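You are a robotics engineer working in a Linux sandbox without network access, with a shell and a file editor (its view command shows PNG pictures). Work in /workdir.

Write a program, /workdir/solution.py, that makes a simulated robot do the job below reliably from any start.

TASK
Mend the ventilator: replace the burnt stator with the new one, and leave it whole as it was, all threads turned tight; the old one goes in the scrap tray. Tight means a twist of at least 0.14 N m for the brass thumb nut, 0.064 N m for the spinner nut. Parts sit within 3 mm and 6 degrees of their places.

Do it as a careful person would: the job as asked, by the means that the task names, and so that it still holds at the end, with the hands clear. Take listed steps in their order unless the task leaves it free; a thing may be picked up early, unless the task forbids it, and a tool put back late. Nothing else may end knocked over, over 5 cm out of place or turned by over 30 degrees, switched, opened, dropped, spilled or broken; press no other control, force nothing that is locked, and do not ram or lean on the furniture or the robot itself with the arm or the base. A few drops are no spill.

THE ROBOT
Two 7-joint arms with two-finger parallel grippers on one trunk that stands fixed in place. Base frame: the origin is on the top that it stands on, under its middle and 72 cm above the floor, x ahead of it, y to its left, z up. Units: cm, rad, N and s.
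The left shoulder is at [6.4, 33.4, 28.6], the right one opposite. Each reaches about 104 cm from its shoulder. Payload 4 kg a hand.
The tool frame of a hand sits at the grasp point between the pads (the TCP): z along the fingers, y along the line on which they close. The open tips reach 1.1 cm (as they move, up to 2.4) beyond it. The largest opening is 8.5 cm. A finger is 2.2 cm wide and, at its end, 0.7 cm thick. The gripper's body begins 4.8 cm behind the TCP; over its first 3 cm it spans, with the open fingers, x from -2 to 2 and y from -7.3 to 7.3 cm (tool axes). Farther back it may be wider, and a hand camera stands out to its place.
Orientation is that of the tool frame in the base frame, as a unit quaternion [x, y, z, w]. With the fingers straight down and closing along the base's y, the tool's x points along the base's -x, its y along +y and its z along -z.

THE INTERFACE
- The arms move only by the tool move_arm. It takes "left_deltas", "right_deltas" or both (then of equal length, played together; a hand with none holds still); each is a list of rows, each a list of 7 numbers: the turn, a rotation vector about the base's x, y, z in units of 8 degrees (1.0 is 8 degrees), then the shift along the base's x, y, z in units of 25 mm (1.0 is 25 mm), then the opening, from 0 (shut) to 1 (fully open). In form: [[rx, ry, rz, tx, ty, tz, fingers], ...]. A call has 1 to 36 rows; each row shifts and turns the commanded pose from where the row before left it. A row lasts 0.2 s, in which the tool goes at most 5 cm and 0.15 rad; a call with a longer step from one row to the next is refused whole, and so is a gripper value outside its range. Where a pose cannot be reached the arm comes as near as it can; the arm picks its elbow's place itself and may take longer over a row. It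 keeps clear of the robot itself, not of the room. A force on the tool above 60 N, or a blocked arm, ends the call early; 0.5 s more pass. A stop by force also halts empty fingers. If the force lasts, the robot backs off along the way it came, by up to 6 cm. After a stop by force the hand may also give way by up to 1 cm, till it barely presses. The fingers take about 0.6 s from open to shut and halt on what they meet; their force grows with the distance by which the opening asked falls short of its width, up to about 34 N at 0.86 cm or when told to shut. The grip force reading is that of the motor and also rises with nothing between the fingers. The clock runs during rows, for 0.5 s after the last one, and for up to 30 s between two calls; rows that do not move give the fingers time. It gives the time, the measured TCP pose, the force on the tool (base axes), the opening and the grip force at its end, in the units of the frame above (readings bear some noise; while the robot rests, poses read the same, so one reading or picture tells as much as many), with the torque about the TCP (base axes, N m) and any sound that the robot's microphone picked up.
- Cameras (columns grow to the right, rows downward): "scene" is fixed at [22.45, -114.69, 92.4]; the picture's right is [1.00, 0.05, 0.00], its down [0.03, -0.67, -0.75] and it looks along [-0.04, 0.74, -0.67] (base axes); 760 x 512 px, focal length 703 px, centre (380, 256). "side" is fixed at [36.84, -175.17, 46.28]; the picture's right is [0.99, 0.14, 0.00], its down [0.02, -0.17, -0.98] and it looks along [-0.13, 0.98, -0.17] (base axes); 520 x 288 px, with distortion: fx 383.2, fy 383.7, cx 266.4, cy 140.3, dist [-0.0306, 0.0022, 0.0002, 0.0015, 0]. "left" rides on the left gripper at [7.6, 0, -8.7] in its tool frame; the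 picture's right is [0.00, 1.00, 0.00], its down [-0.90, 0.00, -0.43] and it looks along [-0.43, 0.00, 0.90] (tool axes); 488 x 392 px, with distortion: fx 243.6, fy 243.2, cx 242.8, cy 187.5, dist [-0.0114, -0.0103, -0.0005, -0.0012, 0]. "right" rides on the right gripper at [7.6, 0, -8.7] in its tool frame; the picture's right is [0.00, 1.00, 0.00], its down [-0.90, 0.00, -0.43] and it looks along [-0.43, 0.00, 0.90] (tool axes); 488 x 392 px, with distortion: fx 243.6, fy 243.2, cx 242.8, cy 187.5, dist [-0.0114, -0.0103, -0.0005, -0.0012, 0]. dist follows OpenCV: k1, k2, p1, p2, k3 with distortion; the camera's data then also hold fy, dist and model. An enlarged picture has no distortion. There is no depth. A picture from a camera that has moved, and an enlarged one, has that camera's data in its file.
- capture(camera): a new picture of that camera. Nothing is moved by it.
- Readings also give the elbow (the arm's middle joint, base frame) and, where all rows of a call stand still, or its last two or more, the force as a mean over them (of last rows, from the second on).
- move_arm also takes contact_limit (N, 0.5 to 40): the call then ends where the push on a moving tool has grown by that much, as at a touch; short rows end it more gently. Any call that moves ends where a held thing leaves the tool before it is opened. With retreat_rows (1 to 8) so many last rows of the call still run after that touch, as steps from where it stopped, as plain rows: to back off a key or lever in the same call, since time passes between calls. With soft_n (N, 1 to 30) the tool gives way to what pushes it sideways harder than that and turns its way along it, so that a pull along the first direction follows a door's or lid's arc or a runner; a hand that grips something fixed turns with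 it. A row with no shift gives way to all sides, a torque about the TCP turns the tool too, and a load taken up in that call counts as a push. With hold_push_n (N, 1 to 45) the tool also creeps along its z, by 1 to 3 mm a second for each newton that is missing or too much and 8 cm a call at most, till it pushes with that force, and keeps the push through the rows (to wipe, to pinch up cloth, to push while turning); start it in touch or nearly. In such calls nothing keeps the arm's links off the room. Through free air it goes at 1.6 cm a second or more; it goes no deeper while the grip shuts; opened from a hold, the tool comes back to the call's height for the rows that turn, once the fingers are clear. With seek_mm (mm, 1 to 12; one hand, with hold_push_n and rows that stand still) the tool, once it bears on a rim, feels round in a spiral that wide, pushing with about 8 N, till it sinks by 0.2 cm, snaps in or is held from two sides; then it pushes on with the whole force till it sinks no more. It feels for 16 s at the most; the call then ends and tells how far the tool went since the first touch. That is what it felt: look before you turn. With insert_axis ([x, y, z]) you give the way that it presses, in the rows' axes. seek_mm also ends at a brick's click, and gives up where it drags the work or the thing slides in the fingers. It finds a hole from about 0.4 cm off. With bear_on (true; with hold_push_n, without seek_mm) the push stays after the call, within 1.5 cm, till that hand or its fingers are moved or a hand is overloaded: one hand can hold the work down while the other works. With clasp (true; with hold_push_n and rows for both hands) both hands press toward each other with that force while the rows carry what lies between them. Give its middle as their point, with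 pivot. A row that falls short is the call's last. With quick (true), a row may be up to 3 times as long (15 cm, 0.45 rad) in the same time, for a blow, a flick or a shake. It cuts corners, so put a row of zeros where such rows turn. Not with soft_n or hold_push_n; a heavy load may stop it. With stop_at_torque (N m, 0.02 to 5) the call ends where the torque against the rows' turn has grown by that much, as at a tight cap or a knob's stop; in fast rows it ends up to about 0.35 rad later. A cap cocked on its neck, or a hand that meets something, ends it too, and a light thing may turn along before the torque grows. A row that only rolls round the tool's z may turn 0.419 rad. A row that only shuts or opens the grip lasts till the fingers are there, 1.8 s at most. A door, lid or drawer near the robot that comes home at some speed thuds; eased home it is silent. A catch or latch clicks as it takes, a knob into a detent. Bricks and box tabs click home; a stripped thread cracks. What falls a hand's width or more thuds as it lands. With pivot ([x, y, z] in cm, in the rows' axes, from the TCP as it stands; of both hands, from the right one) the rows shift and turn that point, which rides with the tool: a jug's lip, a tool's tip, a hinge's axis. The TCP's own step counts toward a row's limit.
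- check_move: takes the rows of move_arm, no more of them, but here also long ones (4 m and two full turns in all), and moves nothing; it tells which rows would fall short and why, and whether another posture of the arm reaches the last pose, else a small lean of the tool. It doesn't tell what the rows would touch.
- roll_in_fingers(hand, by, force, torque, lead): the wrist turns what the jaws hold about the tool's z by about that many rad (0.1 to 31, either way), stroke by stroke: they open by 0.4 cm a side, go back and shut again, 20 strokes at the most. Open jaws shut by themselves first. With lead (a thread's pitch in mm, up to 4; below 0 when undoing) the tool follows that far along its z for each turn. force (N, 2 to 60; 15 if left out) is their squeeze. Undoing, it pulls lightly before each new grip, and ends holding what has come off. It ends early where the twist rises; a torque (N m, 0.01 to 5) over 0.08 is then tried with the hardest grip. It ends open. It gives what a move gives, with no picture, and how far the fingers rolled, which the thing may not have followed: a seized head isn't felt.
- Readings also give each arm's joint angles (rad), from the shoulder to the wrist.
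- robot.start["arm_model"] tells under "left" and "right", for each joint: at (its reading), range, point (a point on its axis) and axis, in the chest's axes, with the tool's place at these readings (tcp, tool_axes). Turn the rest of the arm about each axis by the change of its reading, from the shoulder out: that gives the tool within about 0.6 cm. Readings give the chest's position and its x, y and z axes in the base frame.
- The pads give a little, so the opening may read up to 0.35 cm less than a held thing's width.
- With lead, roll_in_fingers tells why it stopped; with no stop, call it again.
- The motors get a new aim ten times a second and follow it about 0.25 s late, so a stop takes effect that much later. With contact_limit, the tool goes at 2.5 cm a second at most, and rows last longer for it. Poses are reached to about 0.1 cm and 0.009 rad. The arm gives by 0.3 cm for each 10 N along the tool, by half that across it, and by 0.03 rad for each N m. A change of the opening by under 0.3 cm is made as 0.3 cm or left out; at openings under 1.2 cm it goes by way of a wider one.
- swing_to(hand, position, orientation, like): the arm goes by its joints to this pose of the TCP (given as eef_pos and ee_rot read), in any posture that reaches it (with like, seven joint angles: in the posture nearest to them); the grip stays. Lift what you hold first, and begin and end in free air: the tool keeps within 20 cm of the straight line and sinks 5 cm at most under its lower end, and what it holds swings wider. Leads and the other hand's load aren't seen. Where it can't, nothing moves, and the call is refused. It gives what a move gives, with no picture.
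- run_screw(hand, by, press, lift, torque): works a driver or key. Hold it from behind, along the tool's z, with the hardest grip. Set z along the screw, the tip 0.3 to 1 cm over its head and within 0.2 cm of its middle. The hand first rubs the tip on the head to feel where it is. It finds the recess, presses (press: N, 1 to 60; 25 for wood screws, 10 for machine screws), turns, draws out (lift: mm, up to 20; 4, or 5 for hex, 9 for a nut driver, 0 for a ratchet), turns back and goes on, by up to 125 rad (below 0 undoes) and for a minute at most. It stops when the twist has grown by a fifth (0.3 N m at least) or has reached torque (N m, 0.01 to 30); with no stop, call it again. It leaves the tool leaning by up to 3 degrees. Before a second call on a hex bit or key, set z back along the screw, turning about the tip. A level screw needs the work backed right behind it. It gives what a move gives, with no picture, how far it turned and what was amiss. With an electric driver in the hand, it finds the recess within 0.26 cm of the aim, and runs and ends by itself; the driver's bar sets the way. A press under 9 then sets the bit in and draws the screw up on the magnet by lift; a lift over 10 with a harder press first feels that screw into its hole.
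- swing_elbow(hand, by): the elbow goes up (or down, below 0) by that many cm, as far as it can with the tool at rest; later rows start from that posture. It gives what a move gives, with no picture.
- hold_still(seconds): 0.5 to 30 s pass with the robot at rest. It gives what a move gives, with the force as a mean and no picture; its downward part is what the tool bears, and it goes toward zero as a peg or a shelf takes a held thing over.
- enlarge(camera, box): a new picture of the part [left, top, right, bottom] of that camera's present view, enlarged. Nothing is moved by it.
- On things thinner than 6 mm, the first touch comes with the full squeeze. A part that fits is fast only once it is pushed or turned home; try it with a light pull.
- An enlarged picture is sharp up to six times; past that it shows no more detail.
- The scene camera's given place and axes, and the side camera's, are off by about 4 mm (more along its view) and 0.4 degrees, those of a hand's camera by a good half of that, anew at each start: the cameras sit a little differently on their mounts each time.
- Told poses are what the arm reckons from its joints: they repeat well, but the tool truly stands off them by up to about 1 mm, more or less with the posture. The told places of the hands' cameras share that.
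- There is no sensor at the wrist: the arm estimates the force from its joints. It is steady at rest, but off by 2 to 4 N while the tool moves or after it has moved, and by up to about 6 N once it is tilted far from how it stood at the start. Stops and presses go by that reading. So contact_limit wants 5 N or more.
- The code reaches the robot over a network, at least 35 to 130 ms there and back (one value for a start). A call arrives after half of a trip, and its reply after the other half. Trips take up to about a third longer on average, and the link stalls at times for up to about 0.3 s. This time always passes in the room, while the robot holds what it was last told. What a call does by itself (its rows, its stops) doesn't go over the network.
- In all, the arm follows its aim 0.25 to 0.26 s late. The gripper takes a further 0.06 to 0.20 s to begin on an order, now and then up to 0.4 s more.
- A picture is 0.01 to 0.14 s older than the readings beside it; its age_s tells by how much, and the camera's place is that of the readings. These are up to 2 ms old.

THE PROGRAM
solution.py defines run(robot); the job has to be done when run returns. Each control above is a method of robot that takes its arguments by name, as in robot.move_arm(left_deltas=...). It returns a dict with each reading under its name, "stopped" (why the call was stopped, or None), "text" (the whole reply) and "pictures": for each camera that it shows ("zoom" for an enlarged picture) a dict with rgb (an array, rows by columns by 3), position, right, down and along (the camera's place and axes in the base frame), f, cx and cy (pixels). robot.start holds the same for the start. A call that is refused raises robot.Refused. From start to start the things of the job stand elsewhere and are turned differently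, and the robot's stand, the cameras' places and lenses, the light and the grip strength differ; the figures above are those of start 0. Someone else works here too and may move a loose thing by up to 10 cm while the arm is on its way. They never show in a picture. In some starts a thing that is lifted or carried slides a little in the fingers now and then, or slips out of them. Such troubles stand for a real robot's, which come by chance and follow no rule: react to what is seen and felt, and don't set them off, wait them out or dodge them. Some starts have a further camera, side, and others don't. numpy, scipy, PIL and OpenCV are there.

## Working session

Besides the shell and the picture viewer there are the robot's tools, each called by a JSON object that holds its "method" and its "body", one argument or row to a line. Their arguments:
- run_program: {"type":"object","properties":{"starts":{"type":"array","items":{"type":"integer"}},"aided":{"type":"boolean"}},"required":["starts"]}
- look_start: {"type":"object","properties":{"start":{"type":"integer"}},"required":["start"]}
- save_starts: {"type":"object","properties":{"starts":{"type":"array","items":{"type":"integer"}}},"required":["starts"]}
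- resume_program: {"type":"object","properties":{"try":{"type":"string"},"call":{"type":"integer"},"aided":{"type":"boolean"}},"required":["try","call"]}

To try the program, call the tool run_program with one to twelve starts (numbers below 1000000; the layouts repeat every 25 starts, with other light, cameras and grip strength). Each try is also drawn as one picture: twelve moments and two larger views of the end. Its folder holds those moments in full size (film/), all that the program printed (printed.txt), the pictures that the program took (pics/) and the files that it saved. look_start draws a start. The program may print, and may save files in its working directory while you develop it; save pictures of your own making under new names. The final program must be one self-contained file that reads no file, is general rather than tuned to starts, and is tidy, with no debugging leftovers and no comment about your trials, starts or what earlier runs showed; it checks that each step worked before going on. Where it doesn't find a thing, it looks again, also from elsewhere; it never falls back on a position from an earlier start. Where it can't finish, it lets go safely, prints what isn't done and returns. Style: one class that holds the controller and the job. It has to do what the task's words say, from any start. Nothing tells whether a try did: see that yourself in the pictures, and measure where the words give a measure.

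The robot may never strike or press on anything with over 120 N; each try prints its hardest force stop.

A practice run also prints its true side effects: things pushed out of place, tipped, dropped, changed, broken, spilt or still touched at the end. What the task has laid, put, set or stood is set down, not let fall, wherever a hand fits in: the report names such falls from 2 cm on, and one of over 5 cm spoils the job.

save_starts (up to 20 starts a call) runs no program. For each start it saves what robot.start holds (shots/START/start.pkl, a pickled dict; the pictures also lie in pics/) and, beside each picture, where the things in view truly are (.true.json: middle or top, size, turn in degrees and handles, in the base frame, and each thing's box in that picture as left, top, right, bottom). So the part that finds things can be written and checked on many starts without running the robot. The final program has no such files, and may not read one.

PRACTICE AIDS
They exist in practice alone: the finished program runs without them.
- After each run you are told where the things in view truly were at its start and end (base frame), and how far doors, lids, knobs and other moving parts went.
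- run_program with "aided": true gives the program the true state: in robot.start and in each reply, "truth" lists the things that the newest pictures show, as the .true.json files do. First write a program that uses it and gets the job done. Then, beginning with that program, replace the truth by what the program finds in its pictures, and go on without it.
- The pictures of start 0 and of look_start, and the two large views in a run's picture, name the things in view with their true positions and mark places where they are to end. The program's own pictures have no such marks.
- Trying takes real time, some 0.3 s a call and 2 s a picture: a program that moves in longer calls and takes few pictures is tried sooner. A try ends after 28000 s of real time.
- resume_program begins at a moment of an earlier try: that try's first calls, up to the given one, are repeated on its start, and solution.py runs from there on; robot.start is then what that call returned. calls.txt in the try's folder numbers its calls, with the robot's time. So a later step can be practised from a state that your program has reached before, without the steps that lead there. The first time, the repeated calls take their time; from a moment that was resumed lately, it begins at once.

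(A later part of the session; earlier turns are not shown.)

```bash
cd /workdir && cat src/10_head.py src/20_arm.py src/30_move.py
```

```text
"""Mend the ventilator: swap its burnt stator for the new one and build it up again.

Lengths are in cm and angles in degrees, unless a name or a comment says otherwise.
A pose is a place and a rotation matrix; a part's place is the middle of its underside.
"""
from collections import Counter
from contextlib import suppress
from functools import cache
from itertools import combinations, product
from types import SimpleNamespace

import cv2
import numpy as np
from scipy import ndimage
from scipy.optimize import least_squares, minimize
from scipy.sparse.csgraph import dijkstra
from scipy.spatial.transform import Rotation


class Mender:
    """The controller and the job."""

    HANDS = ("left", "right")
    UP = np.array([0.0, 0.0, 1.0])
    FULL_GAP, NUDGE_GAP, SQUEEZE = 8.5, 0.5, 0.25
    # The mast between the arms, as spheres: x, y, z, radius.
    MAST = np.array([(0, 0, 2.5, 5.2)]
                    + [(x, y, 9.8, 1.9) for x in (-8, -5, -2, 1, 4, 6.5) for y in (-1.7, 1.7)]
                    + [(-0.27 * (z - 10), 0, z, 2.3) for z in range(12, 80, 3)])
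    BENCH_LOW, BENCH_HIGH, CELL = np.array([-30.0, -85.0]), np.array([45.0, 85.0]), 0.5

    # The ventilator. seat: height of a part's underside when it is built in; width: between the
    # fingers; hold and floor: the height at which they take it and the lowest that they may reach;
    # period: the turn after which it looks the same; leans: how the hand may lean at the motor;
    # tilts: the greatest tilt that is looked for after a fall.
    PARTS = {kind: SimpleNamespace(**dict(zip(
        ("seat", "height", "radius", "width", "hold", "floor", "period", "leans", "tilts"), row))) for kind, row in {
        "spinner": (13.8, 2.3, 1.6, 3.2, 0.9, 0.25, 30, (0,), 180),
        "impeller": (10.4, 3.4, 9.4, 3.96, 3.1, 2.43, 360, (0, -18, 18), 90),
        "collar": (8.8, 1.4, 1.05, 2.12, 0.9, 0.22, 30, (0,), 90),
        "nut": (7.4, 1.8, 1.1, 2.2, 1.3, 0.69, 30, (0, 6, -6), 180),
        "shell": (5.2, 3.6, 4.9, 2.12, 3.1, 2.42, 180, (0,), 180),
        "stator": (2.15, 4.3, 4.9, 7.4, 2.0, 1.35, 90, (-60, -47), 90)}.items()}
    STACK = ("shell", "second nut", "first nut", "collar", "impeller", "spinner")
    # Holds on a part that lies anyhow: height on its axis, width, the bearings along which the fingers
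    # may close (none: along the axis) and how far they may point off the axis.
    HOLDS = {"spinner": [(0.65, 3.2, range(0, 180, 3), 180), (1.1, 2.3, (), 180)],
             "impeller": [(2.9, 3.96, range(0, 180, 3), 20)],
             "collar": [(0.7, 2.12, range(0, 180, 3), 180), (0.7, 1.4, (), 180)],
             "nut": [(1.25, 2.2, range(0, 180, 3), 180), (0.9, 1.8, (), 180)],
             "shell": [(2.9, 2.12, range(0, 180, 3), 20), (1.1, 7.36, range(-6, 99, 3), 90), (1.1, 7.36, (0, 90), 180)],
             "stator": [(2.2, 7.4, (0, 90), 180)]}
    # Threads: turns from first catch to tight, rise per turn, the hand's sweep, twist to tighten in N m.
    THREADS = {"spinner": SimpleNamespace(turns=3.0, pitch=0.08, sweep=120.0, twist=0.11),
               "nut": SimpleNamespace(turns=6.0, pitch=0.1, sweep=96.0, twist=0.24)}
    STUDS = {"first nut": np.array([2.93, -2.93, 0.0]), "second nut": np.array([-2.93, 2.93, 0.0])}
    BASE_TOP, STUD_TOP, SHAFT_TOP, CLEAR, TRAY_FLOOR = 2.3, 8.8, 13.8, 15.2, 0.4
    BLADE_GAP, KEY_PLAY = 42.0, 19.0
    # Edges to be seen, as upright prisms: x, y, radius, bottom, top and, if not round, the half
    # lengths of the straight sides. One without height is a hole's mouth or a flat disc; it faces
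    # up, or down where its bottom is None.
    SHAPES = {
        "spinner": [(0, 0, 1.55, -0.05, 1.33), (0, 0, 0.3, None, 0.0)],
        "impeller": [(0, 0, 2.0, 1.9, 3.4), (0, 0, 0.28, 3.4, 3.4)],
        "collar": [(0, 0, 1.05, 0.0, 1.4), (0, 0, 0.53, 1.4, 1.4), (0, 0, 0.53, None, 0.0)],
        "nut": [(0, 0, 1.03, 0.7, 1.8), (0, 0, 0.6, 0.0, 0.7), (0, 0, 0.33, 1.8, 1.8), (0, 0, 0.33, None, 0.0)],
        "shell": [(0, 0, 3.68, 0.0, 2.22), (0, 0, 1.08, 2.2, 3.6)]
                 + [(x, -x, radius, *face) for x in (-2.95, 2.95) for radius in (0.73, 0.35) for face in ((2.2, 2.2), (None, 2.0))]
                 + [(2.4 * np.cos(angle), 2.4 * np.sin(angle), 0.44, 2.2, 2.2) for angle in np.radians(range(45, 405, 60))],
        "stator": [(0, 0, 0.64, 1.3, 3.11, 3.03, 3.03)] + [(x, y, 0.37, 3.11, 3.11) for x in (-2.93, 2.93) for y in (-2.93, 2.93)],
        "tray": [(0, 0, 1.2, 2.53, 2.53, 5.76, 5.76)],
        "base": [(0, 0, 0.05, 0.0, 2.3, 6.45, 7.47), (0, 0, 1.57, 13.8, 15.1), (0, 0, 2.0, 13.8, 13.8)]
                + [(x, y, 0.4, 2.35, 2.35) for x in (-5.32, 5.32) for y in (-6.33, 6.33)],
        "studs": [(x, -x, *rod) for x in (-2.95, 2.95) for rod in ((0.29, 5.3, 8.68), (0.2, 8.8, 8.8))]
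                 + [(0, 0, 1.95, 5.55, 5.55), (0, 0, 0.7, 6.0, 6.0)],
        "stud": [(0, 0, 0.29, 7.4, 8.7), (0, 0, 0.2, 8.8, 8.8), (0, 0, 0.74, 7.4, 7.4)],
        "shaft": [(0, 0, 0.4, 10.2, 12.4), (0, 0, 0.24, 12.4, 13.67), (0, 0, 0.15, 13.8, 13.8)]}
    DOME = (0.61, 1.76)  # the spinner's cap: height of its sphere's middle, and radius
    # tint and leeway: colour, as the difference from the bench's; shade: dark or bright; ring and level: where
    # on the thing that colour shows; beyond: the radius from which it no longer does; field: the radius
    # of a close look; sure: the least agreement with its edges that counts as seeing it.
    LOOKS = {kind: SimpleNamespace(**dict(zip(
        ("tint", "leeway", "shade", "ring", "level", "beyond", "field", "sure"), row))) for kind, row in {
        "spinner": ((-0.09, -0.39), (0.09, 0.14), 1, (0.0, 1.4), 1.3, 2.3, 3.2, 0.26),
        "impeller": ((-0.85, -0.53), (0.55, 0.3), 0, (0.0, 8.0), 1.3, 11.0, 4.4, 0.38),
        "collar": ((-0.11, -0.47), (0.12, 0.19), -1, (0.5, 1.0), 1.2, 1.7, 2.7, 0.4),
        "nut": ((0.06, 0.48), (0.19, 0.35), 0, (0.3, 1.0), 1.6, 1.7, 2.7, 0.36),
        "shell": ((-0.12, -0.48), (0.09, 0.14), 1, (0.0, 3.5), 2.0, 5.2, 6.4, 0.38),
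        "burnt stator": ((-0.03, -0.42), (0.15, 0.19), -1, (2.4, 3.6), 3.2, 5.6, 6.4, 0.34),
        "new stator": ((0.62, 0.35), (0.4, 0.5), 0, (2.3, 3.1), 3.9, 4.0, 6.4, 0.34),
        "tray": ((0.7, -0.5), (0.4, 0.3), 0, (0.0, 7.0), 1.6, 10.5, 12.0, 0.25)}.items()}

    class Slipped(Exception):
        """The part has left the fingers."""

    class Blocked(Exception):
        """The arm cannot get to a pose."""

    def __init__(self, robot):
        self.robot = robot
        self.now = robot.start
        chest = np.array(self.now["chest position"], float)
        self.arm = {}
        for hand, side in zip(self.HANDS, (1, -1)):
            model = robot.start["arm_model"][hand]
            axes = np.array(model["axis"], float)
            self.arm[hand] = SimpleNamespace(
                at=np.array(model["at"]), range=np.array(model["range"]),
                points=np.array(model["point"]) + chest,
                axes=axes / np.linalg.norm(axes, axis=1, keepdims=True),
                tcp=np.array(model["tcp"]) + chest,
                tool=Rotation.from_matrix(np.array(model["tool_axes"]).T).as_matrix(),
                side=side, home=(np.array([38.0, 55.0 * side, 32.0]), self.tool(34 * side)),
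                aim=self.pose(hand), gap=self.now[hand + "_finger_gap"], mount=np.zeros(6), held=None, barred=[], trail=[],
                tint=np.array([0.14, 0.56]))
        for hand, arm in self.arm.items():
            arm.resting = self.spheres(hand, self.postures(hand, arm.home[0][None], arm.home[1][None])[0])
        self.cells = self.grid(self.BENCH_LOW, self.BENCH_HIGH, self.CELL)
        self.bare = np.zeros(self.cells.shape[:2], bool)
        self.columns, self.sides, self.front = np.zeros((0, 4)), np.array([-43.0, 43.0]), self.BENCH_HIGH[0]
        self.things, self.seats, self.reserved, self.blades_at_first = {}, {}, {}, 0.0
        # Parts on their seats, nuts that may hold on their threads, nuts tightened, parts not known to stand well.
        self.built, self.fast, self.tight, self.lost, self.scrapped = set(), set(), set(), [], False
        self.worker, self.helper = self.HANDS

    # ------------------------------------------------------------------ geometry

    @staticmethod
    def spin(angle):
        """Rotation about the vertical; an array of angles gives an array of them."""
        return Rotation.from_rotvec(np.multiply.outer(angle, [0.0, 0.0, 1.0]), degrees=True).as_matrix()

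    @staticmethod
    def heading(angle):
        return np.array([np.cos(np.radians(angle)), np.sin(np.radians(angle)), 0.0])

    @staticmethod
    def bearing(vector):
        return float(np.degrees(np.arctan2(vector[1], vector[0])))

    @staticmethod
    def wrap(angle, period=360.0):
        return (angle + period / 2) % period - period / 2

    @classmethod
    def yaw(cls, pose):
        return cls.bearing(pose[1][:, 1]) - 90.0

    @staticmethod
    def compose(outer, inner):
        return outer[0] + outer[1] @ inner[0], outer[1] @ inner[1]

    @staticmethod
    def invert(pose):
        return -pose[1].T @ pose[0], pose[1].T

    @classmethod
    def tool(cls, yaw, lean=0.0):
        """Fingers down, camera toward yaw; the hand leans toward (+) or away from (-) the camera."""
        tip = Rotation.from_euler("y", lean, degrees=True).as_matrix()
        return cls.spin(yaw) @ tip @ np.diag([1.0, -1.0, -1.0])

    @staticmethod
    def tip(gap):
        """How far the finger tips reach beyond the TCP at this opening."""
        return float(np.sqrt(5.715 ** 2 - (gap / 2 - 0.49) ** 2) - 3.25)

    @staticmethod
    def kind(name):
        return name.split()[-1]

    def part(self, name):
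        return self.PARTS[self.kind(name)]

    def middle(self, name, pose):
        return pose[0] + pose[1][:, 2] * self.part(name).height / 2

    def depth(self, name, tilt):
        """How far a tilted part reaches below its middle, at the most."""
        part = self.part(name)
        return abs(np.cos(np.radians(tilt))) * part.height / 2 + abs(np.sin(np.radians(tilt))) * part.radius

    @staticmethod
    def tilt(pose):
        return float(np.degrees(np.arccos(np.clip(pose[1][2, 2], -1, 1))))

    def bulk(self, name, pose):
        """A part at a pose as spheres: their centres and their radii."""
        part = self.part(name)
        ring = [self.heading(angle) * (part.radius - part.height / 2) for angle in range(0, 360, 24)]
        return self.middle(name, pose) + (ring + [np.zeros(3)]) @ pose[1].T, np.full(len(ring) + 1, part.height / 2)

    # ------------------------------------------------------------------ arm model

    def pose(self, hand):
        return (np.array(self.now[hand + "_eef_pos"], float),
                Rotation.from_quat(self.now[hand + "_ee_rot"]).as_matrix())

    def joints(self, hand):
        return np.array(self.now[hand + "_joint angles"], float)

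    def hand_yaw(self, hand):
        return self.yaw(self.arm[hand].aim) + 180.0

    def other(self, hand):
        return self.HANDS[1 - self.HANDS.index(hand)]

    def chain(self, hand, q):
        """Tool poses, joint points and joint axes for a batch of postures."""
        arm = self.arm[hand]
        turn, shift = np.tile(np.eye(3), (len(q), 1, 1)), np.zeros((len(q), 3))
        points, axes = [], []
        for point, axis, angle in zip(arm.points, arm.axes, (q - arm.at).T):
            points.append(turn @ point + shift)
            axes.append(turn @ axis)
            step = Rotation.from_rotvec(axes[-1] * angle[:, None]).as_matrix()
            turn = step @ turn
            shift = np.einsum("nij,nj->ni", step, shift - points[-1]) + points[-1]
        return turn @ arm.tcp + shift, turn @ arm.tool, np.stack(points, 1), np.stack(axes, 1)

    def solve(self, hand, places, turns, seeds, rounds=25):
        """Postures for a batch of tool poses, and which of the poses they reach."""
        low, high = self.arm[hand].range.T + np.array([[0.05], [-0.05]])
        q = np.array(seeds, float)
        for _ in range(rounds):
            place, turn, points, axes = self.chain(hand, q)
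            twist = Rotation.from_matrix(turns @ turn.transpose(0, 2, 1)).as_rotvec()
            error = np.hstack([places - place, 30 * twist])
            reached = np.linalg.norm(error, axis=1) < 0.1
            if reached.all():
                break
            jacobian = np.concatenate([np.cross(axes, place[:, None] - points), 30 * axes], 2)
            for _ in range(2):
                square = jacobian.transpose(0, 2, 1) @ jacobian + 4 * np.eye(6)
                step = (jacobian @ np.linalg.solve(square, error[..., None]))[..., 0]
                jacobian[((q <= low) & (step < 0)) | ((q >= high) & (step > 0))] = 0.0
            step *= 0.4 / np.maximum(0.4, np.abs(step).max(1, keepdims=True))
            q = np.clip(q + step, low, high)
        return q, reached

    def spare(self, hand, q):
        """How far the joints are from their ends, in rad; the elbow's swivel can make up for the last one."""
        low, high = self.arm[hand].range.T
        return np.minimum(np.minimum(q - low, high - q)[:, :6].min(1), 1.2 - np.abs(np.sin(q[:, 1]) * q[:, 2]))

    def wrists(self, hand, places, turns):
        """The wrist's middle, seen from the shoulder, for a batch of tool poses."""
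        arm = self.arm[hand]
        return places - np.linalg.norm(arm.tcp - arm.points[5]) * turns[:, :, 2] - arm.points[1]

    def postures(self, hand, places, turns):
        """Elbow-up postures for a batch of tool poses, found from a straight, unturned arm."""
        wrists = self.wrists(hand, places, turns)
        seeds = np.tile([0.0, 0.45, 0.0, 1.7, 0.0, 1.0, 0.0], (len(places), 1))
        seeds[:, 0] = np.arctan2(wrists[:, 1], wrists[:, 0]) * np.sign(self.arm[hand].axes[0, 2])
        _, turn, _, axes = self.chain(hand, seeds)
        swivel = Rotation.from_matrix(turns @ turn.transpose(0, 2, 1)).as_quat(canonical=True)
        seeds[:, 6] = np.clip(2 * np.arctan2((swivel[:, :3] * axes[:, 6]).sum(1), swivel[:, 3]), -3, 3)
        q, reached = self.solve(hand, places, turns, seeds)
        wound = np.flatnonzero(np.abs(q[:, 6]) > 2.99)
        if len(wound):
            seeds = q[wound] * [1, 1, 1, 1, 1, 1, -1]
            other, found = self.solve(hand, places[wound], turns[wound], seeds)
            better = found & (~reached[wound] | (np.abs(other[:, 2]) < np.abs(q[wound, 2])))
            q[wound[better]], reached[wound[better]] = other[better], True
        return q, reached

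    def body(self, hand, q, gap):
        """Spheres round the hand and round the links, for a batch of postures."""
        half, tip = gap / 2, self.tip(gap)
        side = [(0, half + 0.4, tip - 1.1, 1.1), (0, half + 0.7, tip - 2.9, 1.3),
                (0, half + 1.5, tip - 4.9, 1.9), (0, 3.7 + 0.42 * half, tip - 7.4, 1.7),
                (0, 5.0 + 0.22 * half, -9.0, 1.7), (6.0, 2.6, -15.6, 2.6)]
        balls = np.array(side + [(x, -y, z, r) for x, y, z, r in side]
                         + [(0, 0, -7.4, 2.8), (0, 0, -11, 4.0), (8.3, 0, -10.1, 2.1), (-4.3, 0, -11, 1.9),
< truncated lines 276-327 >
...      else:
            part = self.part(name)
            shape = [(0, 0, part.radius, min(part.height, 2.3)), (0, 0, part.width / 2, part.height)]
        shape = np.array(shape, float)
        return np.c_[place[:2] + shape[:, :2] @ turn[:2, :2].T, shape[:, 2], place[2] + shape[:, 3]]

    def obstacles(self, skip=()):
        """Columns for the arms' feet, for known things and for whatever else stands on the bench."""
        feet = [(*arm.points[0, :2], 4.8, 30.0) for arm in self.arm.values()]
        return np.vstack([feet, self.columns] + [self.outline(name) for name in self.things if name not in skip])

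    def within_sides(self, places):
        return np.minimum(places[..., 1] - self.sides[0], self.sides[1] - places[..., 1])

    def within_edges(self, places):
        """How far these places lie from the nearest of the bench's front and side edges."""
        return np.minimum(self.front - places[..., 0], self.within_sides(places))

    def clearance(self, hand, q, gap, skip=(), rival=None):
        """Free room round the arm and its load for a batch of postures."""
        robot = np.vstack([self.MAST + [0, 0, 0, 0.7], self.spheres(self.other(hand)) if rival is None else rival])
        columns, room = self.obstacles(skip), []
        for batch in np.array_split(q, 1 + len(q) // 30):
            (centres, radii), (links, thick) = self.body(hand, batch, gap)
            own = np.linalg.norm(centres[:, :, None] - links[:, None, :3], axis=3) - radii[:, None] - thick[0]
            gaps = [self.above(centres, radii, columns), self.apart(centres, radii, robot),
                    self.apart(links, thick, robot), own.min((1, 2)) - 0.5,
                    (centres[:, :, 2] - radii).min(1) + 1.5, links[:, :, 0].min(1) + 12.0, 40.0 * (batch[:, 1] + 0.32),
                    (self.within_sides(centres) + 25.0 - radii).min(1)]
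            if self.arm[hand].held:
                gaps += [self.above(*self.load(hand, batch), columns), self.apart(*self.load(hand, batch), robot)]
            room.append(np.min(gaps, axis=0))
        return np.concatenate(room)

    def ease(self, hand, places, turns, gap, skip=(), rival=None, margin=0.3):
        """How well the arm can take each of these poses: 0 at best, minus infinity where it cannot."""
        ease = np.full(len(places), -np.inf)
        span = np.linalg.norm(self.wrists(hand, places, turns), axis=1)
        usable = (span > 26.0) & (span < 71.5)
        for place, turn in self.arm[hand].barred:
            usable &= (np.linalg.norm(places - place, axis=1) > 3.0) | (np.abs(turns - turn).max((1, 2)) > 0.2)
        index = np.flatnonzero(usable)
        if len(index):
            q, reached = self.postures(hand, places[index], turns[index])
            spare = self.spare(hand, q)
            room = self.clearance(hand, q, gap, skip, self.arm[self.other(hand)].resting if rival is None else rival)
            cost = (3.0 - np.minimum(room, 3.0)) + 3 * np.maximum(0.6 - spare, 0) + 0.15 * np.abs(q[:, 6])
            ease[index] = np.where(reached & (room > margin) & (spare > 0.12), -cost, -np.inf)
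        return ease

    # ------------------------------------------------------------------ motion

    @staticmethod
    def between(start, end, stride=4.0, sweep=8.4):
        """Evenly spaced poses on the straight way from one pose to another, without the first."""
        shift = end[0] - start[0]
        twist = Rotation.from_matrix(end[1] @ start[1].T).as_rotvec()
        count = int(max(1, np.ceil(np.linalg.norm(shift) / stride),
                        np.ceil(np.degrees(np.linalg.norm(twist)) / sweep)))
        return [(start[0] + shift * part, Rotation.from_rotvec(twist * part).as_matrix() @ start[1])
                for part in np.arange(1, count + 1) / count]

    def rows(self, hand, steps):
        """(place, turn, gap) steps as the argument that move_arm takes."""
        rows, (place, turn) = [], self.arm[hand].aim
        for new_place, new_turn, gap in steps:
            twist = Rotation.from_matrix(new_turn @ turn.T).as_rotvec(degrees=True)
            rows.append(np.r_[twist / 8, (new_place - place) / 2.5, np.clip(gap / self.FULL_GAP, 0, 1)].round(7).tolist())
            place, turn = new_place, new_turn
        return {hand + "_deltas": rows}

    def play(self, hand, steps, **options):
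        """Run (place, turn, gap) steps. Returns whether all of them were done."""
        arm = self.arm[hand]
        for first in range(0, len(steps), 36):
            start, chunk = arm.aim, steps[first:first + 36]
            self.now = self.robot.move_arm(**self.rows(hand, chunk), **options)
            arm.aim, arm.gap = chunk[-1][:2], chunk[-1][2]
            cut_short = bool(self.now["stopped"]) or "out of reach" in self.now["text"]
            if cut_short:
                arm.aim = self.stopped_at(hand, start[0], arm.aim[0])
            self.check_hold(hand)
            if cut_short:
                return False
        return True

    def stopped_at(self, hand, start, end):
        """The commanded pose after a call that ended early: on its line, as far as the tool got."""
        place, turn = self.pose(hand)
        way = (end - start) / max(np.linalg.norm(end - start), 1e-9)
        on_line = start + way * ((place - start) @ way)
        aimed = self.arm[hand].aim[1]
        if np.linalg.norm(on_line - place) > 0.3 or Rotation.from_matrix(aimed @ turn.T).magnitude() > 0.03:
            return place, turn
        return on_line, aimed

    def check_hold(self, hand):
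        """When the fingers have closed on the place where the part was, open them, rise and raise Slipped."""
        held = self.arm[hand].held
        if held and self.now[hand + "_finger_gap"] < self.arm[hand].gap + self.SQUEEZE / 2:
            self.release(hand)
            self.lose(held.name)
            self.things[held.name][0][2] = 0.0
            self.grip(hand, self.opening(held.width))
            self.shift(hand, 6.0 * self.UP, stride=1.5)
            raise self.Slipped(held.name)

    def lose(self, name):
        """Note that a part has to be looked for and may have to be righted."""
        self.built.discard(name)
        self.lost = [other for other in self.lost if other != name] + [name]

    def release(self, hand):
        """Book the held part as standing where the hand has it now."""
        arm = self.arm[hand]
        place, turn = self.compose(self.pose(hand), arm.held.pose)
        self.things[arm.held.name] = place, self.spin(self.yaw((place, turn)))
        arm.held = None

    def glide(self, hand, *poses, gap=None, stride=4.0, **options):
        """Straight moves through these poses."""
        arm = self.arm[hand]
        gap = arm.gap if gap is None else gap
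        steps, start = [], arm.aim
        for end in poses:
            steps += [(*pose, gap) for pose in self.between(start, end, stride)]
            start = end
        return self.play(hand, steps, **options)

    def shift(self, hand, by, **options):
        place, turn = self.arm[hand].aim
        return self.glide(hand, (place + by, turn), **options)

    def settle(self, hand, pose):
        """Creep onto a pose until the readings agree with it."""
        for _ in range(3):
            error = pose[0] - self.pose(hand)[0]
            if np.linalg.norm(error[:2]) < 0.045 or np.linalg.norm(error) > 0.4:
                break
            self.shift(hand, 0.8 * error)

    def grip(self, hand, gap):
        """Drive the fingers to an opening and return the opening that they reach."""
        self.play(hand, [(*self.arm[hand].aim, gap)])
        return self.now[hand + "_finger_gap"]

    def sweep(self, hand, start, end):
        """The postures on the way from one to another when all joints turn evenly."""
        fine = np.linspace(start, end, 12)
        length = np.linalg.norm(np.diff(self.chain(hand, fine)[0], axis=0), axis=1).sum()
        return np.linspace(start, end, 2 + int(max(length / 2.0, np.abs(end - start).max() / 0.12)))

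    def waypoints(self, hand, goal):
        """The present and the goal's posture, then some passed lately, between the two, near them and out in the open."""
        arm = self.arm[hand]
        ends = [self.solve(hand, arm.aim[0][None], arm.aim[1][None], self.joints(hand)[None])[0],
                self.postures(hand, goal[0][None], goal[1][None])[0]]
        seeds = np.repeat(np.linspace(*np.vstack(ends), 6), 4, axis=0)
        places, turns = self.chain(hand, seeds)[:2]
        places[:, 2] = max(arm.aim[0][2], goal[0][2]) + 1.2
        tries = [self.solve(hand, places + np.outer([-4, 0, 5, 10] * 6, [1, 0, 0]), turns, seeds)]
        shifts = np.array([(0, 0, 5), (0, 0, 10), (0, 0, 17), (6, 0, 8), (12, 0, 16),
                           (3, 7, 10), (3, -7, 10), (14, 10, 18), (14, -10, 18)])
        hubs = np.array(list(product((28, 42), np.arange(-15, 60, 18) * arm.side, (32,))))
        for (place, turn), q in zip((arm.aim, goal), ends):
            tries += [self.solve(hand, place + shifts, np.tile(turn, (len(shifts), 1, 1)), np.tile(q, (len(shifts), 1))),
                      self.postures(hand, hubs, np.tile(turn, (len(hubs), 1, 1)))]
        return np.vstack(ends + arm.trail[-5:] + [q[reached & (self.spare(hand, q) > 0.15)] for q, reached in tries])

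    def route(self, hand, goal, gap, failed, margin):
        """The legs, as postures, of the shortest clear way to a pose; none where there is no way."""
        nodes = self.waypoints(hand, goal)
        room = self.clearance(hand, nodes, gap)
        usable = (room > 0.5) | (np.arange(len(nodes)) < 2)
        nodes, room = nodes[usable], room[usable]
        places = self.chain(hand, nodes)[0]
        cost = 6.0 + np.linalg.norm(places[:, None] - places, axis=2) + 8 * np.abs(nodes[:, None] - nodes).max(2)
        if self.arm[hand].held:
            # A load is kept low and away from the bench's edge, in case it slips.
            risk = np.maximum(places[:, 2], 8.0) / 8.0 + np.maximum(8.0 - self.within_edges(places), 0) / 3.0
            cost *= risk[:, None] + risk
        for leg in failed:
            cost[np.ix_(*(np.abs(nodes - end).max(1) < 0.35 for end in leg[[0, -1]]))] = 0.0
        legs = {}
        while room[1] > -0.4:
            before = dijkstra(cost, indices=0, return_predecessors=True)[1]
            if before[1] < 0:
                break
            stops = [1]
            while stops[0]:
                stops.insert(0, before[stops[0]])
            pairs = list(zip(stops, stops[1:]))
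            for a, b in (pair for pair in pairs if pair not in legs):
                leg = self.sweep(hand, nodes[a], nodes[b])
                ramp = 0.1 * np.arange(len(leg)) - 0.3
                needed = np.minimum(margin, np.minimum(room[a] + ramp, room[b] + ramp[::-1]))
                if (self.clearance(hand, leg, gap) < needed).any():
                    cost[a, b] = 0.0
                    break
                legs[a, b] = leg
            else:
                return [legs[pair] for pair in pairs]
        return []

    def follow(self, hand, leg, gap, goal=None):
        """Lead the tool along the poses of these postures, in stretches that keep the elbow up."""
        poses = list(zip(*self.chain(hand, leg[1:])[:2]))
        poses = (poses[:-1] + [goal or poses[-1]])[::-1][::1 if self.arm[hand].held else 2][::-1]
        count = min(len(poses), 1 + int(max(np.ptp(leg[:, 0]) / 0.9, len(poses) / 36)))
        for stretch in np.array_split(np.arange(len(poses)), count):
            stretch = [poses[index] for index in stretch]
            if not (self.reaches(hand, stretch) and self.glide(hand, *stretch, gap=gap, stride=4.9)):
                return False
            self.raise_elbow(hand)
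        self.arm[hand].trail.append(leg[[0, -1]])
        return True

    def reaches(self, hand, poses):
        """Ask the robot whether straight moves through these poses are within its reach."""
        steps = [(*pose, self.arm[hand].gap) for pose in poses]
        return "fall short" not in self.robot.check_move(**self.rows(hand, steps))["text"]

    def travel(self, hand, goal, gap=None):
        """Go through free air to a pose, in the posture that suits it."""
        arm, failed = self.arm[hand], []
        gap = arm.gap if gap is None else gap
        self.raise_elbow(hand)
        for attempt in range(7):
            narrow = min(gap, arm.gap)
            width = self.now[hand + "_finger_gap"] if arm.held else narrow
            legs = self.route(hand, goal, width, failed, 1.3) or self.route(hand, goal, width, failed, 0.5)
            for leg in legs:
                if not self.follow(hand, leg, narrow, goal if leg is legs[-1] else None):
                    failed.append(leg)
                    break
            else:
                if legs:
                    if gap != narrow:
                        self.grip(hand, gap)
                    return
            if (attempt == 3 or not legs) and not self.unwind(hand):
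                break
        arm.barred.append(goal)
        raise self.Blocked("the %s arm has no clear way" % hand)

    def unwind(self, hand):
        """Get out of an awkward posture by a swing in the open. Returns whether the posture changed."""
        arm = self.arm[hand]
        if np.abs(self.postures(hand, arm.aim[0][None], arm.aim[1][None])[0] - self.joints(hand)).max() < 0.6:
            return False
        place, turn = arm.aim
        ways = [(np.r_[place[:2], max(place[2], 32.0)], turn), (np.array([max(place[0], 40.0), place[1], 34.0]), turn)]
        return self.reaches(hand, ways) and self.glide(hand, *ways) and self.swing(hand)

    def swing(self, hand):
        """Change to the usual posture for the present pose, which lies in the open. Returns whether it was done."""
        arm = self.arm[hand]
        like = self.postures(hand, arm.aim[0][None], arm.aim[1][None])[0][0]
        try:
            self.now = self.robot.swing_to(hand=hand, position=arm.aim[0].tolist(), like=like.tolist(),
                                           orientation=Rotation.from_matrix(arm.aim[1]).as_quat().tolist())
        except self.robot.Refused:
            return False
        arm.aim = self.pose(hand)
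        self.check_hold(hand)
        return True

    def raise_elbow(self, hand):
        """Bring the elbow back up when it has wandered sideways."""
        if abs(np.sin(self.joints(hand)[1:3]).prod()) > 0.14:
            self.now = self.robot.swing_elbow(hand=hand, by=25.0)
            self.check_hold(hand)

    def rest(self, hand):
        """Take an empty hand out to its side, clear of the bench and of the other arm."""
        arm = self.arm[hand]
        if np.linalg.norm(arm.aim[0] - arm.home[0]) > 1.0:
            self.travel(hand, arm.home, self.FULL_GAP)
            if np.abs(self.spheres(hand) - arm.resting).max() > 1.5:
                self.swing(hand)
```

```bash
cd /workdir && cat src/40_see.py src/45_fit.py src/47_find.py
```

```text
    # ------------------------------------------------------------------ pictures

    def view(self, picture, hand=None, mount=None):
        """A picture with its camera, corrected for how a hand's camera sits on its mount."""
        axes = Rotation.from_matrix(np.stack([picture["right"], picture["down"], picture["along"]], 1)).as_matrix()
        if mount is None:
            mount = self.arm[hand].mount if hand else np.zeros(6)
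        return SimpleNamespace(
            picture=picture, hand=hand, rgb=picture["rgb"], eye=picture["position"] + axes @ mount[:3],
            axes=axes @ Rotation.from_rotvec(mount[3:], degrees=True).as_matrix(),
            f=np.array([picture["f"], picture.get("fy", picture["f"])]),
            centre=np.array([picture["cx"], picture["cy"]]) - 0.5, dist=picture.get("dist"), slopes={})

    @staticmethod
    def distort(view, flat):
        if view.dist is None:
            return flat
        k1, k2, p1, p2, k3 = view.dist
        x, y = np.moveaxis(np.clip(flat, -1.5, 1.5), -1, 0)
        r2 = x * x + y * y
        scale = 1 + r2 * (k1 + r2 * (k2 + r2 * k3))
        return np.stack([x * scale + 2 * p1 * x * y + p2 * (r2 + 2 * x * x),
                         y * scale + 2 * p2 * x * y + p1 * (r2 + 2 * y * y)], -1)

    @classmethod
    def project(cls, view, points):
        local = (np.asarray(points, float) - view.eye) @ view.axes
        return view.centre + view.f * cls.distort(view, local[..., :2] / np.maximum(local[..., 2:], 1e-3))

    @classmethod
    def land(cls, view, pixels, height):
        """Where the rays through these pixels meet the level plane at a height."""
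        flat = seen = (pixels - view.centre) / view.f
        for _ in range(5):
            flat = flat + seen - cls.distort(view, flat)
        rays = np.concatenate([flat, np.ones_like(flat[..., :1])], -1) @ view.axes.T
        return view.eye + rays * (height - view.eye[2]) / rays[..., 2:]

    @staticmethod
    def sample(image, pixels):
        """Values of an image at a two-dimensional array of pixels; zero outside it."""
        pixels = np.clip(pixels, -9, 9999).astype(np.float32)
        return cv2.remap(image, pixels[..., 0], pixels[..., 1], cv2.INTER_LINEAR)

    @staticmethod
    def grid(low, high, step, height=0.0):
        x, y = np.meshgrid(*(np.arange(a, b, step) for a, b in zip(low[:2], high[:2])), indexing="ij")
        return np.stack([x, y, np.full_like(x, height, dtype=float)], -1)

    def pause(self, hand):
        """Let the arm come to rest."""
        self.now = self.robot.hold_still(seconds=0.5)
        self.check_hold(hand)

    def snap(self, hand):
        self.pause(hand)
        return self.view(self.robot.capture(camera=hand)["pictures"][hand], hand)

    def zoom(self, hand, middle, radius):
        """An enlarged picture of what lies within a radius of a point."""
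        self.pause(hand)
        start = self.robot.start
        lens = self.view(start["pictures"][hand], hand)
        then = np.array(start[hand + "_eef_pos"]), Rotation.from_quat(start[hand + "_ee_rot"]).as_matrix()
        point = self.compose(then, self.compose(self.invert(self.pose(hand)), (middle, np.eye(3))))[0]
        size = np.array(lens.rgb.shape[1::-1])
        half = size * np.clip(radius * lens.f[0] / np.linalg.norm(point - lens.eye) / size[1], 1 / 12, 1 / 2)
        pixel = np.clip(self.project(lens, point), half, size - half)
        box = np.r_[pixel - half, pixel + half].round().astype(int).tolist()
        return self.view(self.robot.enlarge(camera=hand, box=box)["pictures"]["zoom"], hand)

    @staticmethod
    def tints(view):
        """Per pixel: log ratios red over green and green over blue, and log brightness."""
        light = np.log(cv2.GaussianBlur(view.rgb.astype(np.float32), (0, 0), 1.0) + 8)
        return light[..., 0] - light[..., 1], light[..., 1] - light[..., 2], light.mean(2)

    def bench_mask(self, view):
        """The pixels that show the bare, yellow bench."""
        red, yellow, _ = self.tints(view)
        likely = (yellow > 0.38) & (red > -0.02) & (red < 0.32)
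        if likely.mean() < 0.02:
            return np.zeros(red.shape, np.float32)
        near = (np.abs(red - np.median(red[likely])) < 0.065) & (np.abs(yellow - np.median(yellow[likely])) < 0.17)
        return ndimage.binary_opening(ndimage.binary_closing(near, iterations=2), iterations=2).astype(np.float32)

    def calibrate(self, hand, views):
        """Find the camera's true seat on the hand: all its pictures must agree on the bench's grain."""
        step = 0.14
        ground = self.grid(self.BENCH_LOW, self.BENCH_HIGH, step)
        plans, matches = [], []
        for view in views:
            pixels, light = self.project(view, ground), self.tints(view)[2]
            bare = self.sample(self.bench_mask(view), pixels) > 0.99
            flat = self.sample(light, pixels)
            grain = np.clip(128 + 600 * (flat - cv2.GaussianBlur(flat, (0, 0), 5)), 0, 255).astype(np.uint8)
            close = np.linalg.norm(ground - view.eye, axis=2) < 1.5 * view.eye[2]
            plans.append((view, grain, ndimage.binary_erosion(bare & close, iterations=12)))
        for (one, grain, bare), (two, other_grain, other_bare) in combinations(plans, 2):
            marks = cv2.goodFeaturesToTrack(grain, 120, 0.03, 10, mask=(bare & other_bare).astype(np.uint8), blockSize=9)
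            if marks is None:
                continue
            moved, _, _ = cv2.calcOpticalFlowPyrLK(grain, other_grain, marks, None, winSize=(19, 19), maxLevel=1)
            back, _, _ = cv2.calcOpticalFlowPyrLK(other_grain, grain, moved, None, winSize=(19, 19), maxLevel=1)
            good = np.linalg.norm(back - marks, axis=2)[:, 0] < 0.4
            spots = [ground[0, 0] + np.c_[found[good, 0, ::-1] * step, np.zeros(good.sum())] for found in (marks, moved)]
            matches.append([(view.picture, self.project(view, spot)) for view, spot in zip((one, two), spots)])

        def misfit(mount):
            ends = [[self.land(self.view(picture, mount=mount), pixels, 0.0) for picture, pixels in pair] for pair in matches]
            return np.concatenate([((a - b)[:, :2] / 0.05).ravel() for a, b in ends] + [mount / 0.3])

        mount = self.arm[hand].mount
        for scale in (6.0, 1.0):
            mount = least_squares(misfit, mount, loss="cauchy", f_scale=scale).x
        self.arm[hand].mount = mount
        return int((np.abs(misfit(mount)[:-6]) < 2).sum() / 2)

    # ------------------------------------------------------------------ matching shapes to pictures

    @staticmethod
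    @cache
    def rim(radius, half_x=0.0, half_y=0.0):
        """Evenly spaced points round a rounded rectangle, and the directions in which it runs there."""
        angles = np.radians(np.arange(2.5, 365, 5.0))
        path = np.exp(1j * angles) * radius + np.sign(np.cos(angles)) * half_x + 1j * np.sign(np.sin(angles)) * half_y
        run = np.r_[0.0, np.cumsum(np.abs(np.diff(path)))]
        at = np.linspace(0, run[-1], int(min(12 + 3 * run[-1], 64)), endpoint=False) + 0.01
        here, ahead = np.interp(at, run, path), np.interp(at + 0.01, run, path)
        return [np.c_[z.real, z.imag, np.zeros(len(z))] for z in (here, (ahead - here) / np.abs(ahead - here))]

    def contours(self, shape, pose, eye):
        """Points on the edges of a shape that an eye can see, with the edges' directions, in the shape's frame."""
        eye, found, solids = pose[1].T @ (eye - pose[0]), [], []
        for x, y, radius, bottom, top, *halves in self.SHAPES[shape]:
            points, ways = self.rim(radius, *halves)
            points = points + [x, y, 0]
            slant = (ways[:, 1] * (eye[0] - points[:, 0]) - ways[:, 0] * (eye[1] - points[:, 1])) / np.linalg.norm(eye)
            facing, knurled = slant > 0, (slant > 0.7) & (shape in self.THREADS and radius > 1.0)
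            if bottom is not None and top > bottom:
                solids.append(((x, y), halves or 0.0, radius, bottom, top))
                for level, open_to_eye in ((top, eye[2] > top), (bottom, eye[2] < bottom)):
                    found.append(np.hstack([points + level * self.UP, ways])[facing | open_to_eye])
                for corner in points[knurled | (facing != np.roll(facing, 1))]:
                    found += [[*corner[:2], level, *self.UP] for level in np.arange(bottom + 0.2, top, 0.25)]
            elif (eye[2] > top) == (bottom is not None):
                found.append(np.hstack([points + top * self.UP, ways]))
        if shape == "spinner":
            middle, radius = self.DOME[0] * self.UP, self.DOME[1]
            found[0] = found[0][((found[0][:, :3] - middle) * (eye - found[0][:, :3])).sum(1) > 0]
            toward = Rotation.align_vectors(eye - middle, self.UP)[0].as_matrix()
            points, ways = self.rim(radius)
            points = middle + (points + self.UP * radius ** 2 / np.linalg.norm(eye - middle)) @ toward.T
            found.append(np.hstack([points, ways @ toward.T])[points[:, 2] > solids[0][-1]])
        found = np.vstack(found)
        rays = found[:, None, :3] + np.arange(0.2, 3.0, 0.3)[:, None] * eye / np.linalg.norm(eye)
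        hidden = np.zeros(len(found), bool)
        for centre, halves, radius, bottom, top in solids if len(solids) > 1 else ():
            inside = np.linalg.norm(np.maximum(np.abs(rays[..., :2] - centre) - halves, 0), axis=2) < radius - 0.1
            hidden |= (inside & (rays[..., 2] > bottom + 0.05) & (rays[..., 2] < top - 0.05)).any(1)
        return found[~hidden].reshape(-1, 2, 3).transpose(1, 0, 2)

    @staticmethod
    def slopes(view, blur):
        """Per pixel: the products xx, xy and yy of the colour gradient, scaled so that clear edges peak near one."""
        if blur not in view.slopes:
            light = cv2.GaussianBlur(np.sqrt(view.rgb.astype(np.float32)), (0, 0), blur)
            light += 1.5 * (light - light.mean(2, keepdims=True))
            x, y = cv2.Sobel(light, -1, 1, 0), cv2.Sobel(light, -1, 0, 1)
            products = np.stack([(x * x).sum(2), (x * y).sum(2), (y * y).sum(2)], -1)
            steep = np.sqrt(products[..., 0] + products[..., 2])
            peak = cv2.dilate(steep, np.ones((1 + 2 * int(1.5 * blur + 1),) * 2, np.uint8))
            view.slopes[blur] = products / (peak + 1.5 * np.median(steep) + 0.01)[..., None] ** 2
        return view.slopes[blur]

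    def agreement(self, view, contours, places, turn, blur):
        """For each place: how well these contours lie on the picture's edges, blurred by so many cm; from 0 to 1."""
        blur *= view.f[0] / np.linalg.norm(view.eye - places.mean(0))
        slopes = self.slopes(view, 1.15 ** max(0, round(np.log(blur) / np.log(1.15))))
        points = places[:, None] + contours[0] @ turn.T
        pixels, middle = self.project(view, points), points[len(points) // 2]
        x, y = (self.project(view, middle + 0.02 * contours[1] @ turn.T) - pixels[len(points) // 2]).T
        xx, xy, yy = np.moveaxis(self.sample(slopes, pixels), -1, 0)
        along = np.maximum(xx * x * x + 2 * xy * x * y + yy * y * y, 0) / (x * x + y * y + 1e-12)
        return np.maximum(np.sqrt(np.maximum(xx + yy - along, 0)) - np.sqrt(along), 0).mean(1)

    def extent(self, shape):
        """A shape's greatest radius, and the point on its axis about which it is turned while it is fitted."""
        radius = max(edge[2] + np.hypot(*edge[:2]) + max(edge[5:], default=0) for edge in self.SHAPES[shape])
        return radius, self.UP * (self.PARTS[shape].height / 2 if shape in self.PARTS else 0.0)

    def scan(self, views, shape, middle, turns, shifts, blur):
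        """For each rotation of a shape the pose with the best of these shifts of its middle; the best first."""
        tries, pivot = [], self.extent(shape)[1]
        for turn in turns:
            place = middle - turn @ pivot
            contours = [self.contours(shape, (place, turn), view.eye) for view in views]
            scores = np.mean([self.agreement(view, edges, place + shifts, turn, blur) for view, edges in zip(views, contours)], axis=0)
            tries.append((self.merit(scores.max(), contours), (place + shifts[scores.argmax()], turn)))
        return [pose for _, pose in sorted(tries, key=lambda item: -item[0])]

    @staticmethod
    def merit(agreement, contours):
        """Of two poses that agree equally well, the one that explains more edges is the likelier."""
        return (agreement - 0.15) * np.sqrt(sum(edges.shape[1] for edges in contours))

    def polish(self, views, shape, pose, moves, blurs):
        """The best pose nearby and its agreement; moves: the steps, as shift and rotation vector, that it may take."""
        def moved(change):
            turn = Rotation.from_rotvec(change @ moves[:, 3:]).as_matrix() @ pose[1]
            return pose[0] + change @ moves[:, :3] + (pose[1] - turn) @ pivot, turn

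        def misfit(change):
            place, turn = moved(change)
            return -np.mean([self.agreement(view, edges, place[None], turn, blur) for view, edges in zip(views, contours)])

        pivot = self.extent(shape)[1]
        options = dict(xatol=0.02, fatol=1e-3, initial_simplex=0.6 * np.eye(len(moves) + 1, len(moves), -1))
        for blur in blurs:
            contours = [self.contours(shape, pose, view.eye) for view in views]
            result = minimize(misfit, np.zeros(len(moves)), method="Nelder-Mead", options=options)
            pose = moved(result.x)
        return pose, -result.fun

    def fit(self, views, shape, pose, spans, frame=np.eye(3)):
        """The pose near a given one in which a shape fits the pictures best, and how well it does.

        spans: how far it may lie off along the x, y and z of frame, in yaw and in pitch.
        """
        spans, (radius, pivot) = np.r_[spans, np.zeros(5 - len(spans))], self.extent(shape)
        pixel = min(np.linalg.norm(view.eye - pose[0]) / view.f[0] for view in views)
        step = max(2.5 * pixel, spans[:3].max() / 20)
        steps = step * np.array([1, 1, 3, 1.5 / radius, 3 / radius])
        counts = np.r_[spans[:3], np.radians(spans[3:])] // steps
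        ranges = [np.arange(-count, count + 1) * unit for count, unit in zip(counts, steps)]
        turns = [Rotation.from_rotvec(frame @ [0, pitch, yaw]).as_matrix() @ pose[1] for yaw, pitch in product(*ranges[3:])]
        shifts = np.array(list(product(*ranges[:3]))) @ frame.T
        best = self.scan(views, shape, pose[0] + pose[1] @ pivot, turns, shifts, 0.7 * step)[0]
        moves = np.kron(np.eye(2), frame.T)[[0, 1, 2, 5, 4]] * steps[:, None]
        return self.polish(views, shape, best, moves[spans > 0], (0.7 * step, 1.3 * pixel))

    def fit_freely(self, views, kind, middle):
        """The pose of a part that lies anyhow with its middle near a point, and how well it fits the pictures."""
        part, radius = self.PARTS[kind], self.extent(kind)[0]
        step, turns = 0.17 * radius, []
        rolls = np.arange(0, part.period, 15.0) if kind in ("stator", "shell") else [0.0]
        for tilt in np.arange(0, part.tilts + 1, 15.0):
            sides = np.linspace(0, 360, max(1, round(24 * np.sin(np.radians(tilt)))), endpoint=False)
            turns += [Rotation.from_euler("ZYZ", (side, tilt, roll), degrees=True).as_matrix() for side, roll in product(sides, rolls)]
        reach = range(-15, 16) if kind == "impeller" else range(-3, 4)
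        rises = np.arange((part.height / 2 - middle[2]) / step, 13.0, 2.5)
        shifts = np.array(list(product(reach, reach, rises[rises > -13.0]))) * step
        fits, pixel = [], np.linalg.norm(views[0].eye - middle) / views[0].f[0]
        standing = self.fit(views, kind, (middle * [1, 1, 0], self.spin(max(rolls) / 2)),
                            (max(reach) * step, max(reach) * step, 0, 0.6 * max(rolls)))
        if part.radius > 2.0 and standing[1] > 0.55:
            return standing
        for pose in self.scan(views, kind, middle, turns, shifts, 0.6 * step):
            if all(pose[1][:, 2] @ other[1][:, 2] < 0.9 for other, _ in fits):
                moves = np.kron(np.diag([step, step / radius]), pose[1].T)[:5 if len(rolls) == 1 else 6]
                fits.append(self.polish(views, kind, pose, moves, (0.6 * step, 0.3 * step, 1.3 * pixel)))
                if len(fits) == (6 if part.radius > 2.0 else 24):
                    break
        fits = [standing] + [fit for fit in fits if self.middle(kind, fit[0])[2] > 0.3 * part.height]
        return max(fits, key=lambda fit: self.merit(fit[1], [self.contours(kind, fit[0], view.eye) for view in views]))

    # ------------------------------------------------------------------ recognising things

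    def looks(self, name):
        return self.LOOKS.get(name) or self.LOOKS[self.kind(name)]

    def coloured(self, view, name):
        """The pixels that have a thing's colour."""
        looks, (red, yellow, light) = self.looks(name), self.tints(view)
        fits = (np.abs(np.dstack([red, yellow]) - self.arm[view.hand].tint - looks.tint) < looks.leeway).all(2)
        return (fits & (looks.shade * (light - 4.55) >= -0.15)).astype(np.float32)

    def share(self, view, name, pose):
        """How much of a thing at this pose shows its colour, or a glint."""
        looks = self.looks(name)
        points = [self.heading(angle) * radius + self.UP * looks.level
                  for angle in range(0, 360, 15) for radius in np.linspace(*looks.ring, 5)[1:]]
        shown = np.maximum(self.coloured(view, name), view.rgb[..., :2].min(2) > 245)
        return self.sample(shown, self.project(view, [pose[0] + points @ pose[1].T])).mean()

    def blobs(self, views, name, heights):
        """Places at these heights where the pictures have a thing's colour in its size, with a rating, the best first."""
        looks = self.looks(name)
        step, shown = looks.beyond / 12, [self.coloured(view, name) for view in views]
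        radii = np.hypot(*np.mgrid[-16:17, -16:17]) * step
        on, off = (radii >= looks.ring[0]) & (radii <= looks.ring[1]), np.abs(radii / step - 14) < 2
        eye = np.mean([view.eye for view in views], axis=0)
        low, high = np.maximum(self.BENCH_LOW, eye[:2] - 1.4 * eye[2]), np.minimum(self.BENCH_HIGH, eye[:2] + 1.4 * eye[2])
        levels, ratings = [self.grid(low, high, step, height) for height in heights], []
        for places in levels:
            seen = np.mean([self.sample(mask, self.project(view, places)) for view, mask in zip(views, shown)], axis=0)
            rating = cv2.GaussianBlur(cv2.filter2D(seen.astype(np.float32), -1, on / on.sum() - off / off.sum()), (0, 0), 1.5)
            ratings.append(rating * (np.linalg.norm(places - eye, axis=2) < 1.7 * (eye[2] - places[..., 2])))
        level, rating = np.argmax(ratings, axis=0), np.max(ratings, axis=0)
        peaks = np.argwhere((rating > 0.2) & (rating == ndimage.maximum_filter(rating, 19)))
        return sorted(((rating[i, j], levels[level[i, j]][i, j].tolist()) for i, j in peaks), reverse=True)

    def blade_yaw(self, views, place, near, sector=(0, 360)):
        """The impeller's yaw, as the one of its three likenesses that is nearest to a given yaw."""
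        angles = np.arange(*sector, 2.0)
        rings = [[place + radius * self.heading(angle) + 1.2 * self.UP for angle in angles] for radius in (4, 5, 6, 7)]
        teal = sum(self.sample(self.coloured(view, "impeller"), self.project(view, rings)).sum(0) for view in views)
        blade = np.degrees(np.angle(teal @ np.exp(3j * np.radians(angles)))) / 3
        return near + self.wrap(blade - 96.4 - near, 120)

    def tray_view(self, view):
        """The picture reduced to tray and bench, so that nothing in front of them adds an edge."""
        red = self.coloured(view, "tray")
        nearest = ndimage.distance_transform_edt(red + self.bench_mask(view) == 0, return_indices=True)[1]
        return self.view(dict(view.picture, rgb=np.dstack([50 + 100 * red[tuple(nearest)]] * 3)), view.hand)

    def tray_as_booked(self, view):
        """Whether the picture has the tray's colour, and no bench, inside its booked rim, and none of that colour round it."""
        place, turn = self.things["tray"]
        points = self.grid((-10.5, -10.5), (11, 11), 0.5, 2.5)
        pixels, out = self.project(view, place + points @ turn.T), np.abs(points[..., :2]).max(2)
        red, bench = self.sample(self.coloured(view, "tray"), pixels), self.sample(self.bench_mask(view), pixels)
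        return red[out < 6.2].mean() > 0.08 and bench[out < 6.2].mean() < 0.015 and red[out > 8.2].mean() < 0.015

    def recognise(self, view, name, pose, reach, twist):
        """The pose of a thing that a close look shows near the given one, or None."""
        kind = self.kind(name)
        spans = (reach, reach, 0, twist if kind in ("stator", "shell", "tray") else 0)
        found, agreement = self.fit([self.tray_view(view) if kind == "tray" else view], kind, pose, spans)
        doubt = 1.0 if self.share(view, name, found) > 0.15 else 1.25 if name in self.built else 1.7
        return found if agreement > doubt * self.looks(name).sure else None

    def inspect(self, hand, name, pose=None):
        """Take a close look at a thing where it is booked, or roughly at a pose, and book it. Returns whether it is there."""
        looks, rough = self.looks(name), pose is not None
        pose = pose or self.things[name]
        view = self.zoom(hand, pose[0] + self.UP * (3.0 if name == "impeller" else looks.level), looks.field)
        twist = (90 if name == "shell" else 45) if rough else 10
        found = self.recognise(view, name, pose, min(0.4 * looks.field + 0.2, 3.0), twist)
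        if found is None:
            return False
        self.things[name] = found
        self.built.discard(name)
        if name in self.seats and np.linalg.norm(found[0] - self.entry(name)) < 0.9:
            self.built.add(name)
        if name == "impeller" or name == "spinner" and name in self.built:
            place, yaw = self.things["impeller"][0], self.yaw(self.things["impeller"])
            self.things["impeller"] = place, self.spin(self.blade_yaw([self.snap(hand)], place, yaw))
        return True

    def support(self, place):
        """The height of the surface at a place: the base's top, the tray's floor or the bench."""
        for name, halves, height in (("base", (6.5, 7.5), self.BASE_TOP), ("tray", (6.2, 6.2), self.TRAY_FLOOR)):
            if name in self.things and (np.abs((place - self.things[name][0]) @ self.things[name][1])[:2] < halves).all():
                return height
        return 0.0

    def guesses(self, views, name, heights):
        """The likeliest places of a thing's colour at these heights, leaving out its twin."""
        kind = self.kind(name)
        twins = [pose[0] for other, pose in self.things.items() if other != name and self.kind(other) == kind]
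        places = [np.array(place) for _, place in self.blobs(views, name, heights)]
        return [place for place in places if place[0] < self.front + 1.0
                and all(np.linalg.norm((place - twin)[:2]) > 1.0 + self.PARTS[kind].radius / 2 for twin in twins)][:3]

    def sight(self, view, name):
        """Look closely at whatever may be a thing upright on the bench in the picture just taken. Returns whether it is found."""
        turn = self.things[name][1] if name in self.things else np.eye(3)
        return any(self.inspect(view.hand, name, (place * [1, 1, 0], turn))
                   for place in self.guesses([view], name, [self.looks(name).level]))

    def inspect_held(self, hand):
        """See how the part sits in the fingers. Returns whether it is still held as it was taken."""
        held = self.arm[hand].held
        kind, looks, pose = self.kind(held.name), self.looks(held.name), self.compose(self.pose(hand), held.pose)
        view = self.zoom(hand, pose[0] + self.UP * 0.7 * self.part(held.name).height, looks.field - 0.5)
        frame, twist = self.spin(self.hand_yaw(hand)), 4 if kind in ("stator", "shell") else 0
        found, agreement = self.fit([view], kind, pose, (0.9, 0.15, 0.9, twist, 0 if kind in ("spinner", "impeller") else 12), frame)
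        if agreement < 0.85 * looks.sure:
            return False
        sunk, tilt = pose[0][2] - found[0][2], np.degrees(Rotation.from_matrix(found[1] @ pose[1].T).as_rotvec() @ frame[:, 1])
        if abs(sunk) < 0.3 and abs(tilt) < 3.0:
            found, tilt = self.fit([view], kind, pose, (0.9, 0.15, 0, twist), frame)[0], 0.0
        held.pose = self.compose(self.invert(self.pose(hand)), found)
        return sunk < 0.6 and abs(tilt) < 4.0

    def inspect_seat(self, hand, name):
        """Measure the studs or the shaft that a part is to go on."""
        kind, (place, turn) = self.kind(name), self.seats[name]
        shape, height, field = {"stator": ("studs", 7.0, 6.4), "shell": ("studs", 7.0, 6.4), "nut": ("stud", 8.5, 2.2),
                                "spinner": ("impeller", 13.8, 3.0)}.get(kind, ("shaft", 13.0, 2.2))
        view = self.zoom(hand, np.r_[place[:2], height], field)
        pose = np.r_[place[:2], self.part("impeller").seat if shape == "impeller" else 0.0], turn
        found, agreement = self.fit([view], shape, pose, (0.5, 0.5, 0, 4 if shape == "studs" else 0))
        if agreement > 0.3:
            self.seats[name] = np.r_[found[0][:2], place[2]], found[1]
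```

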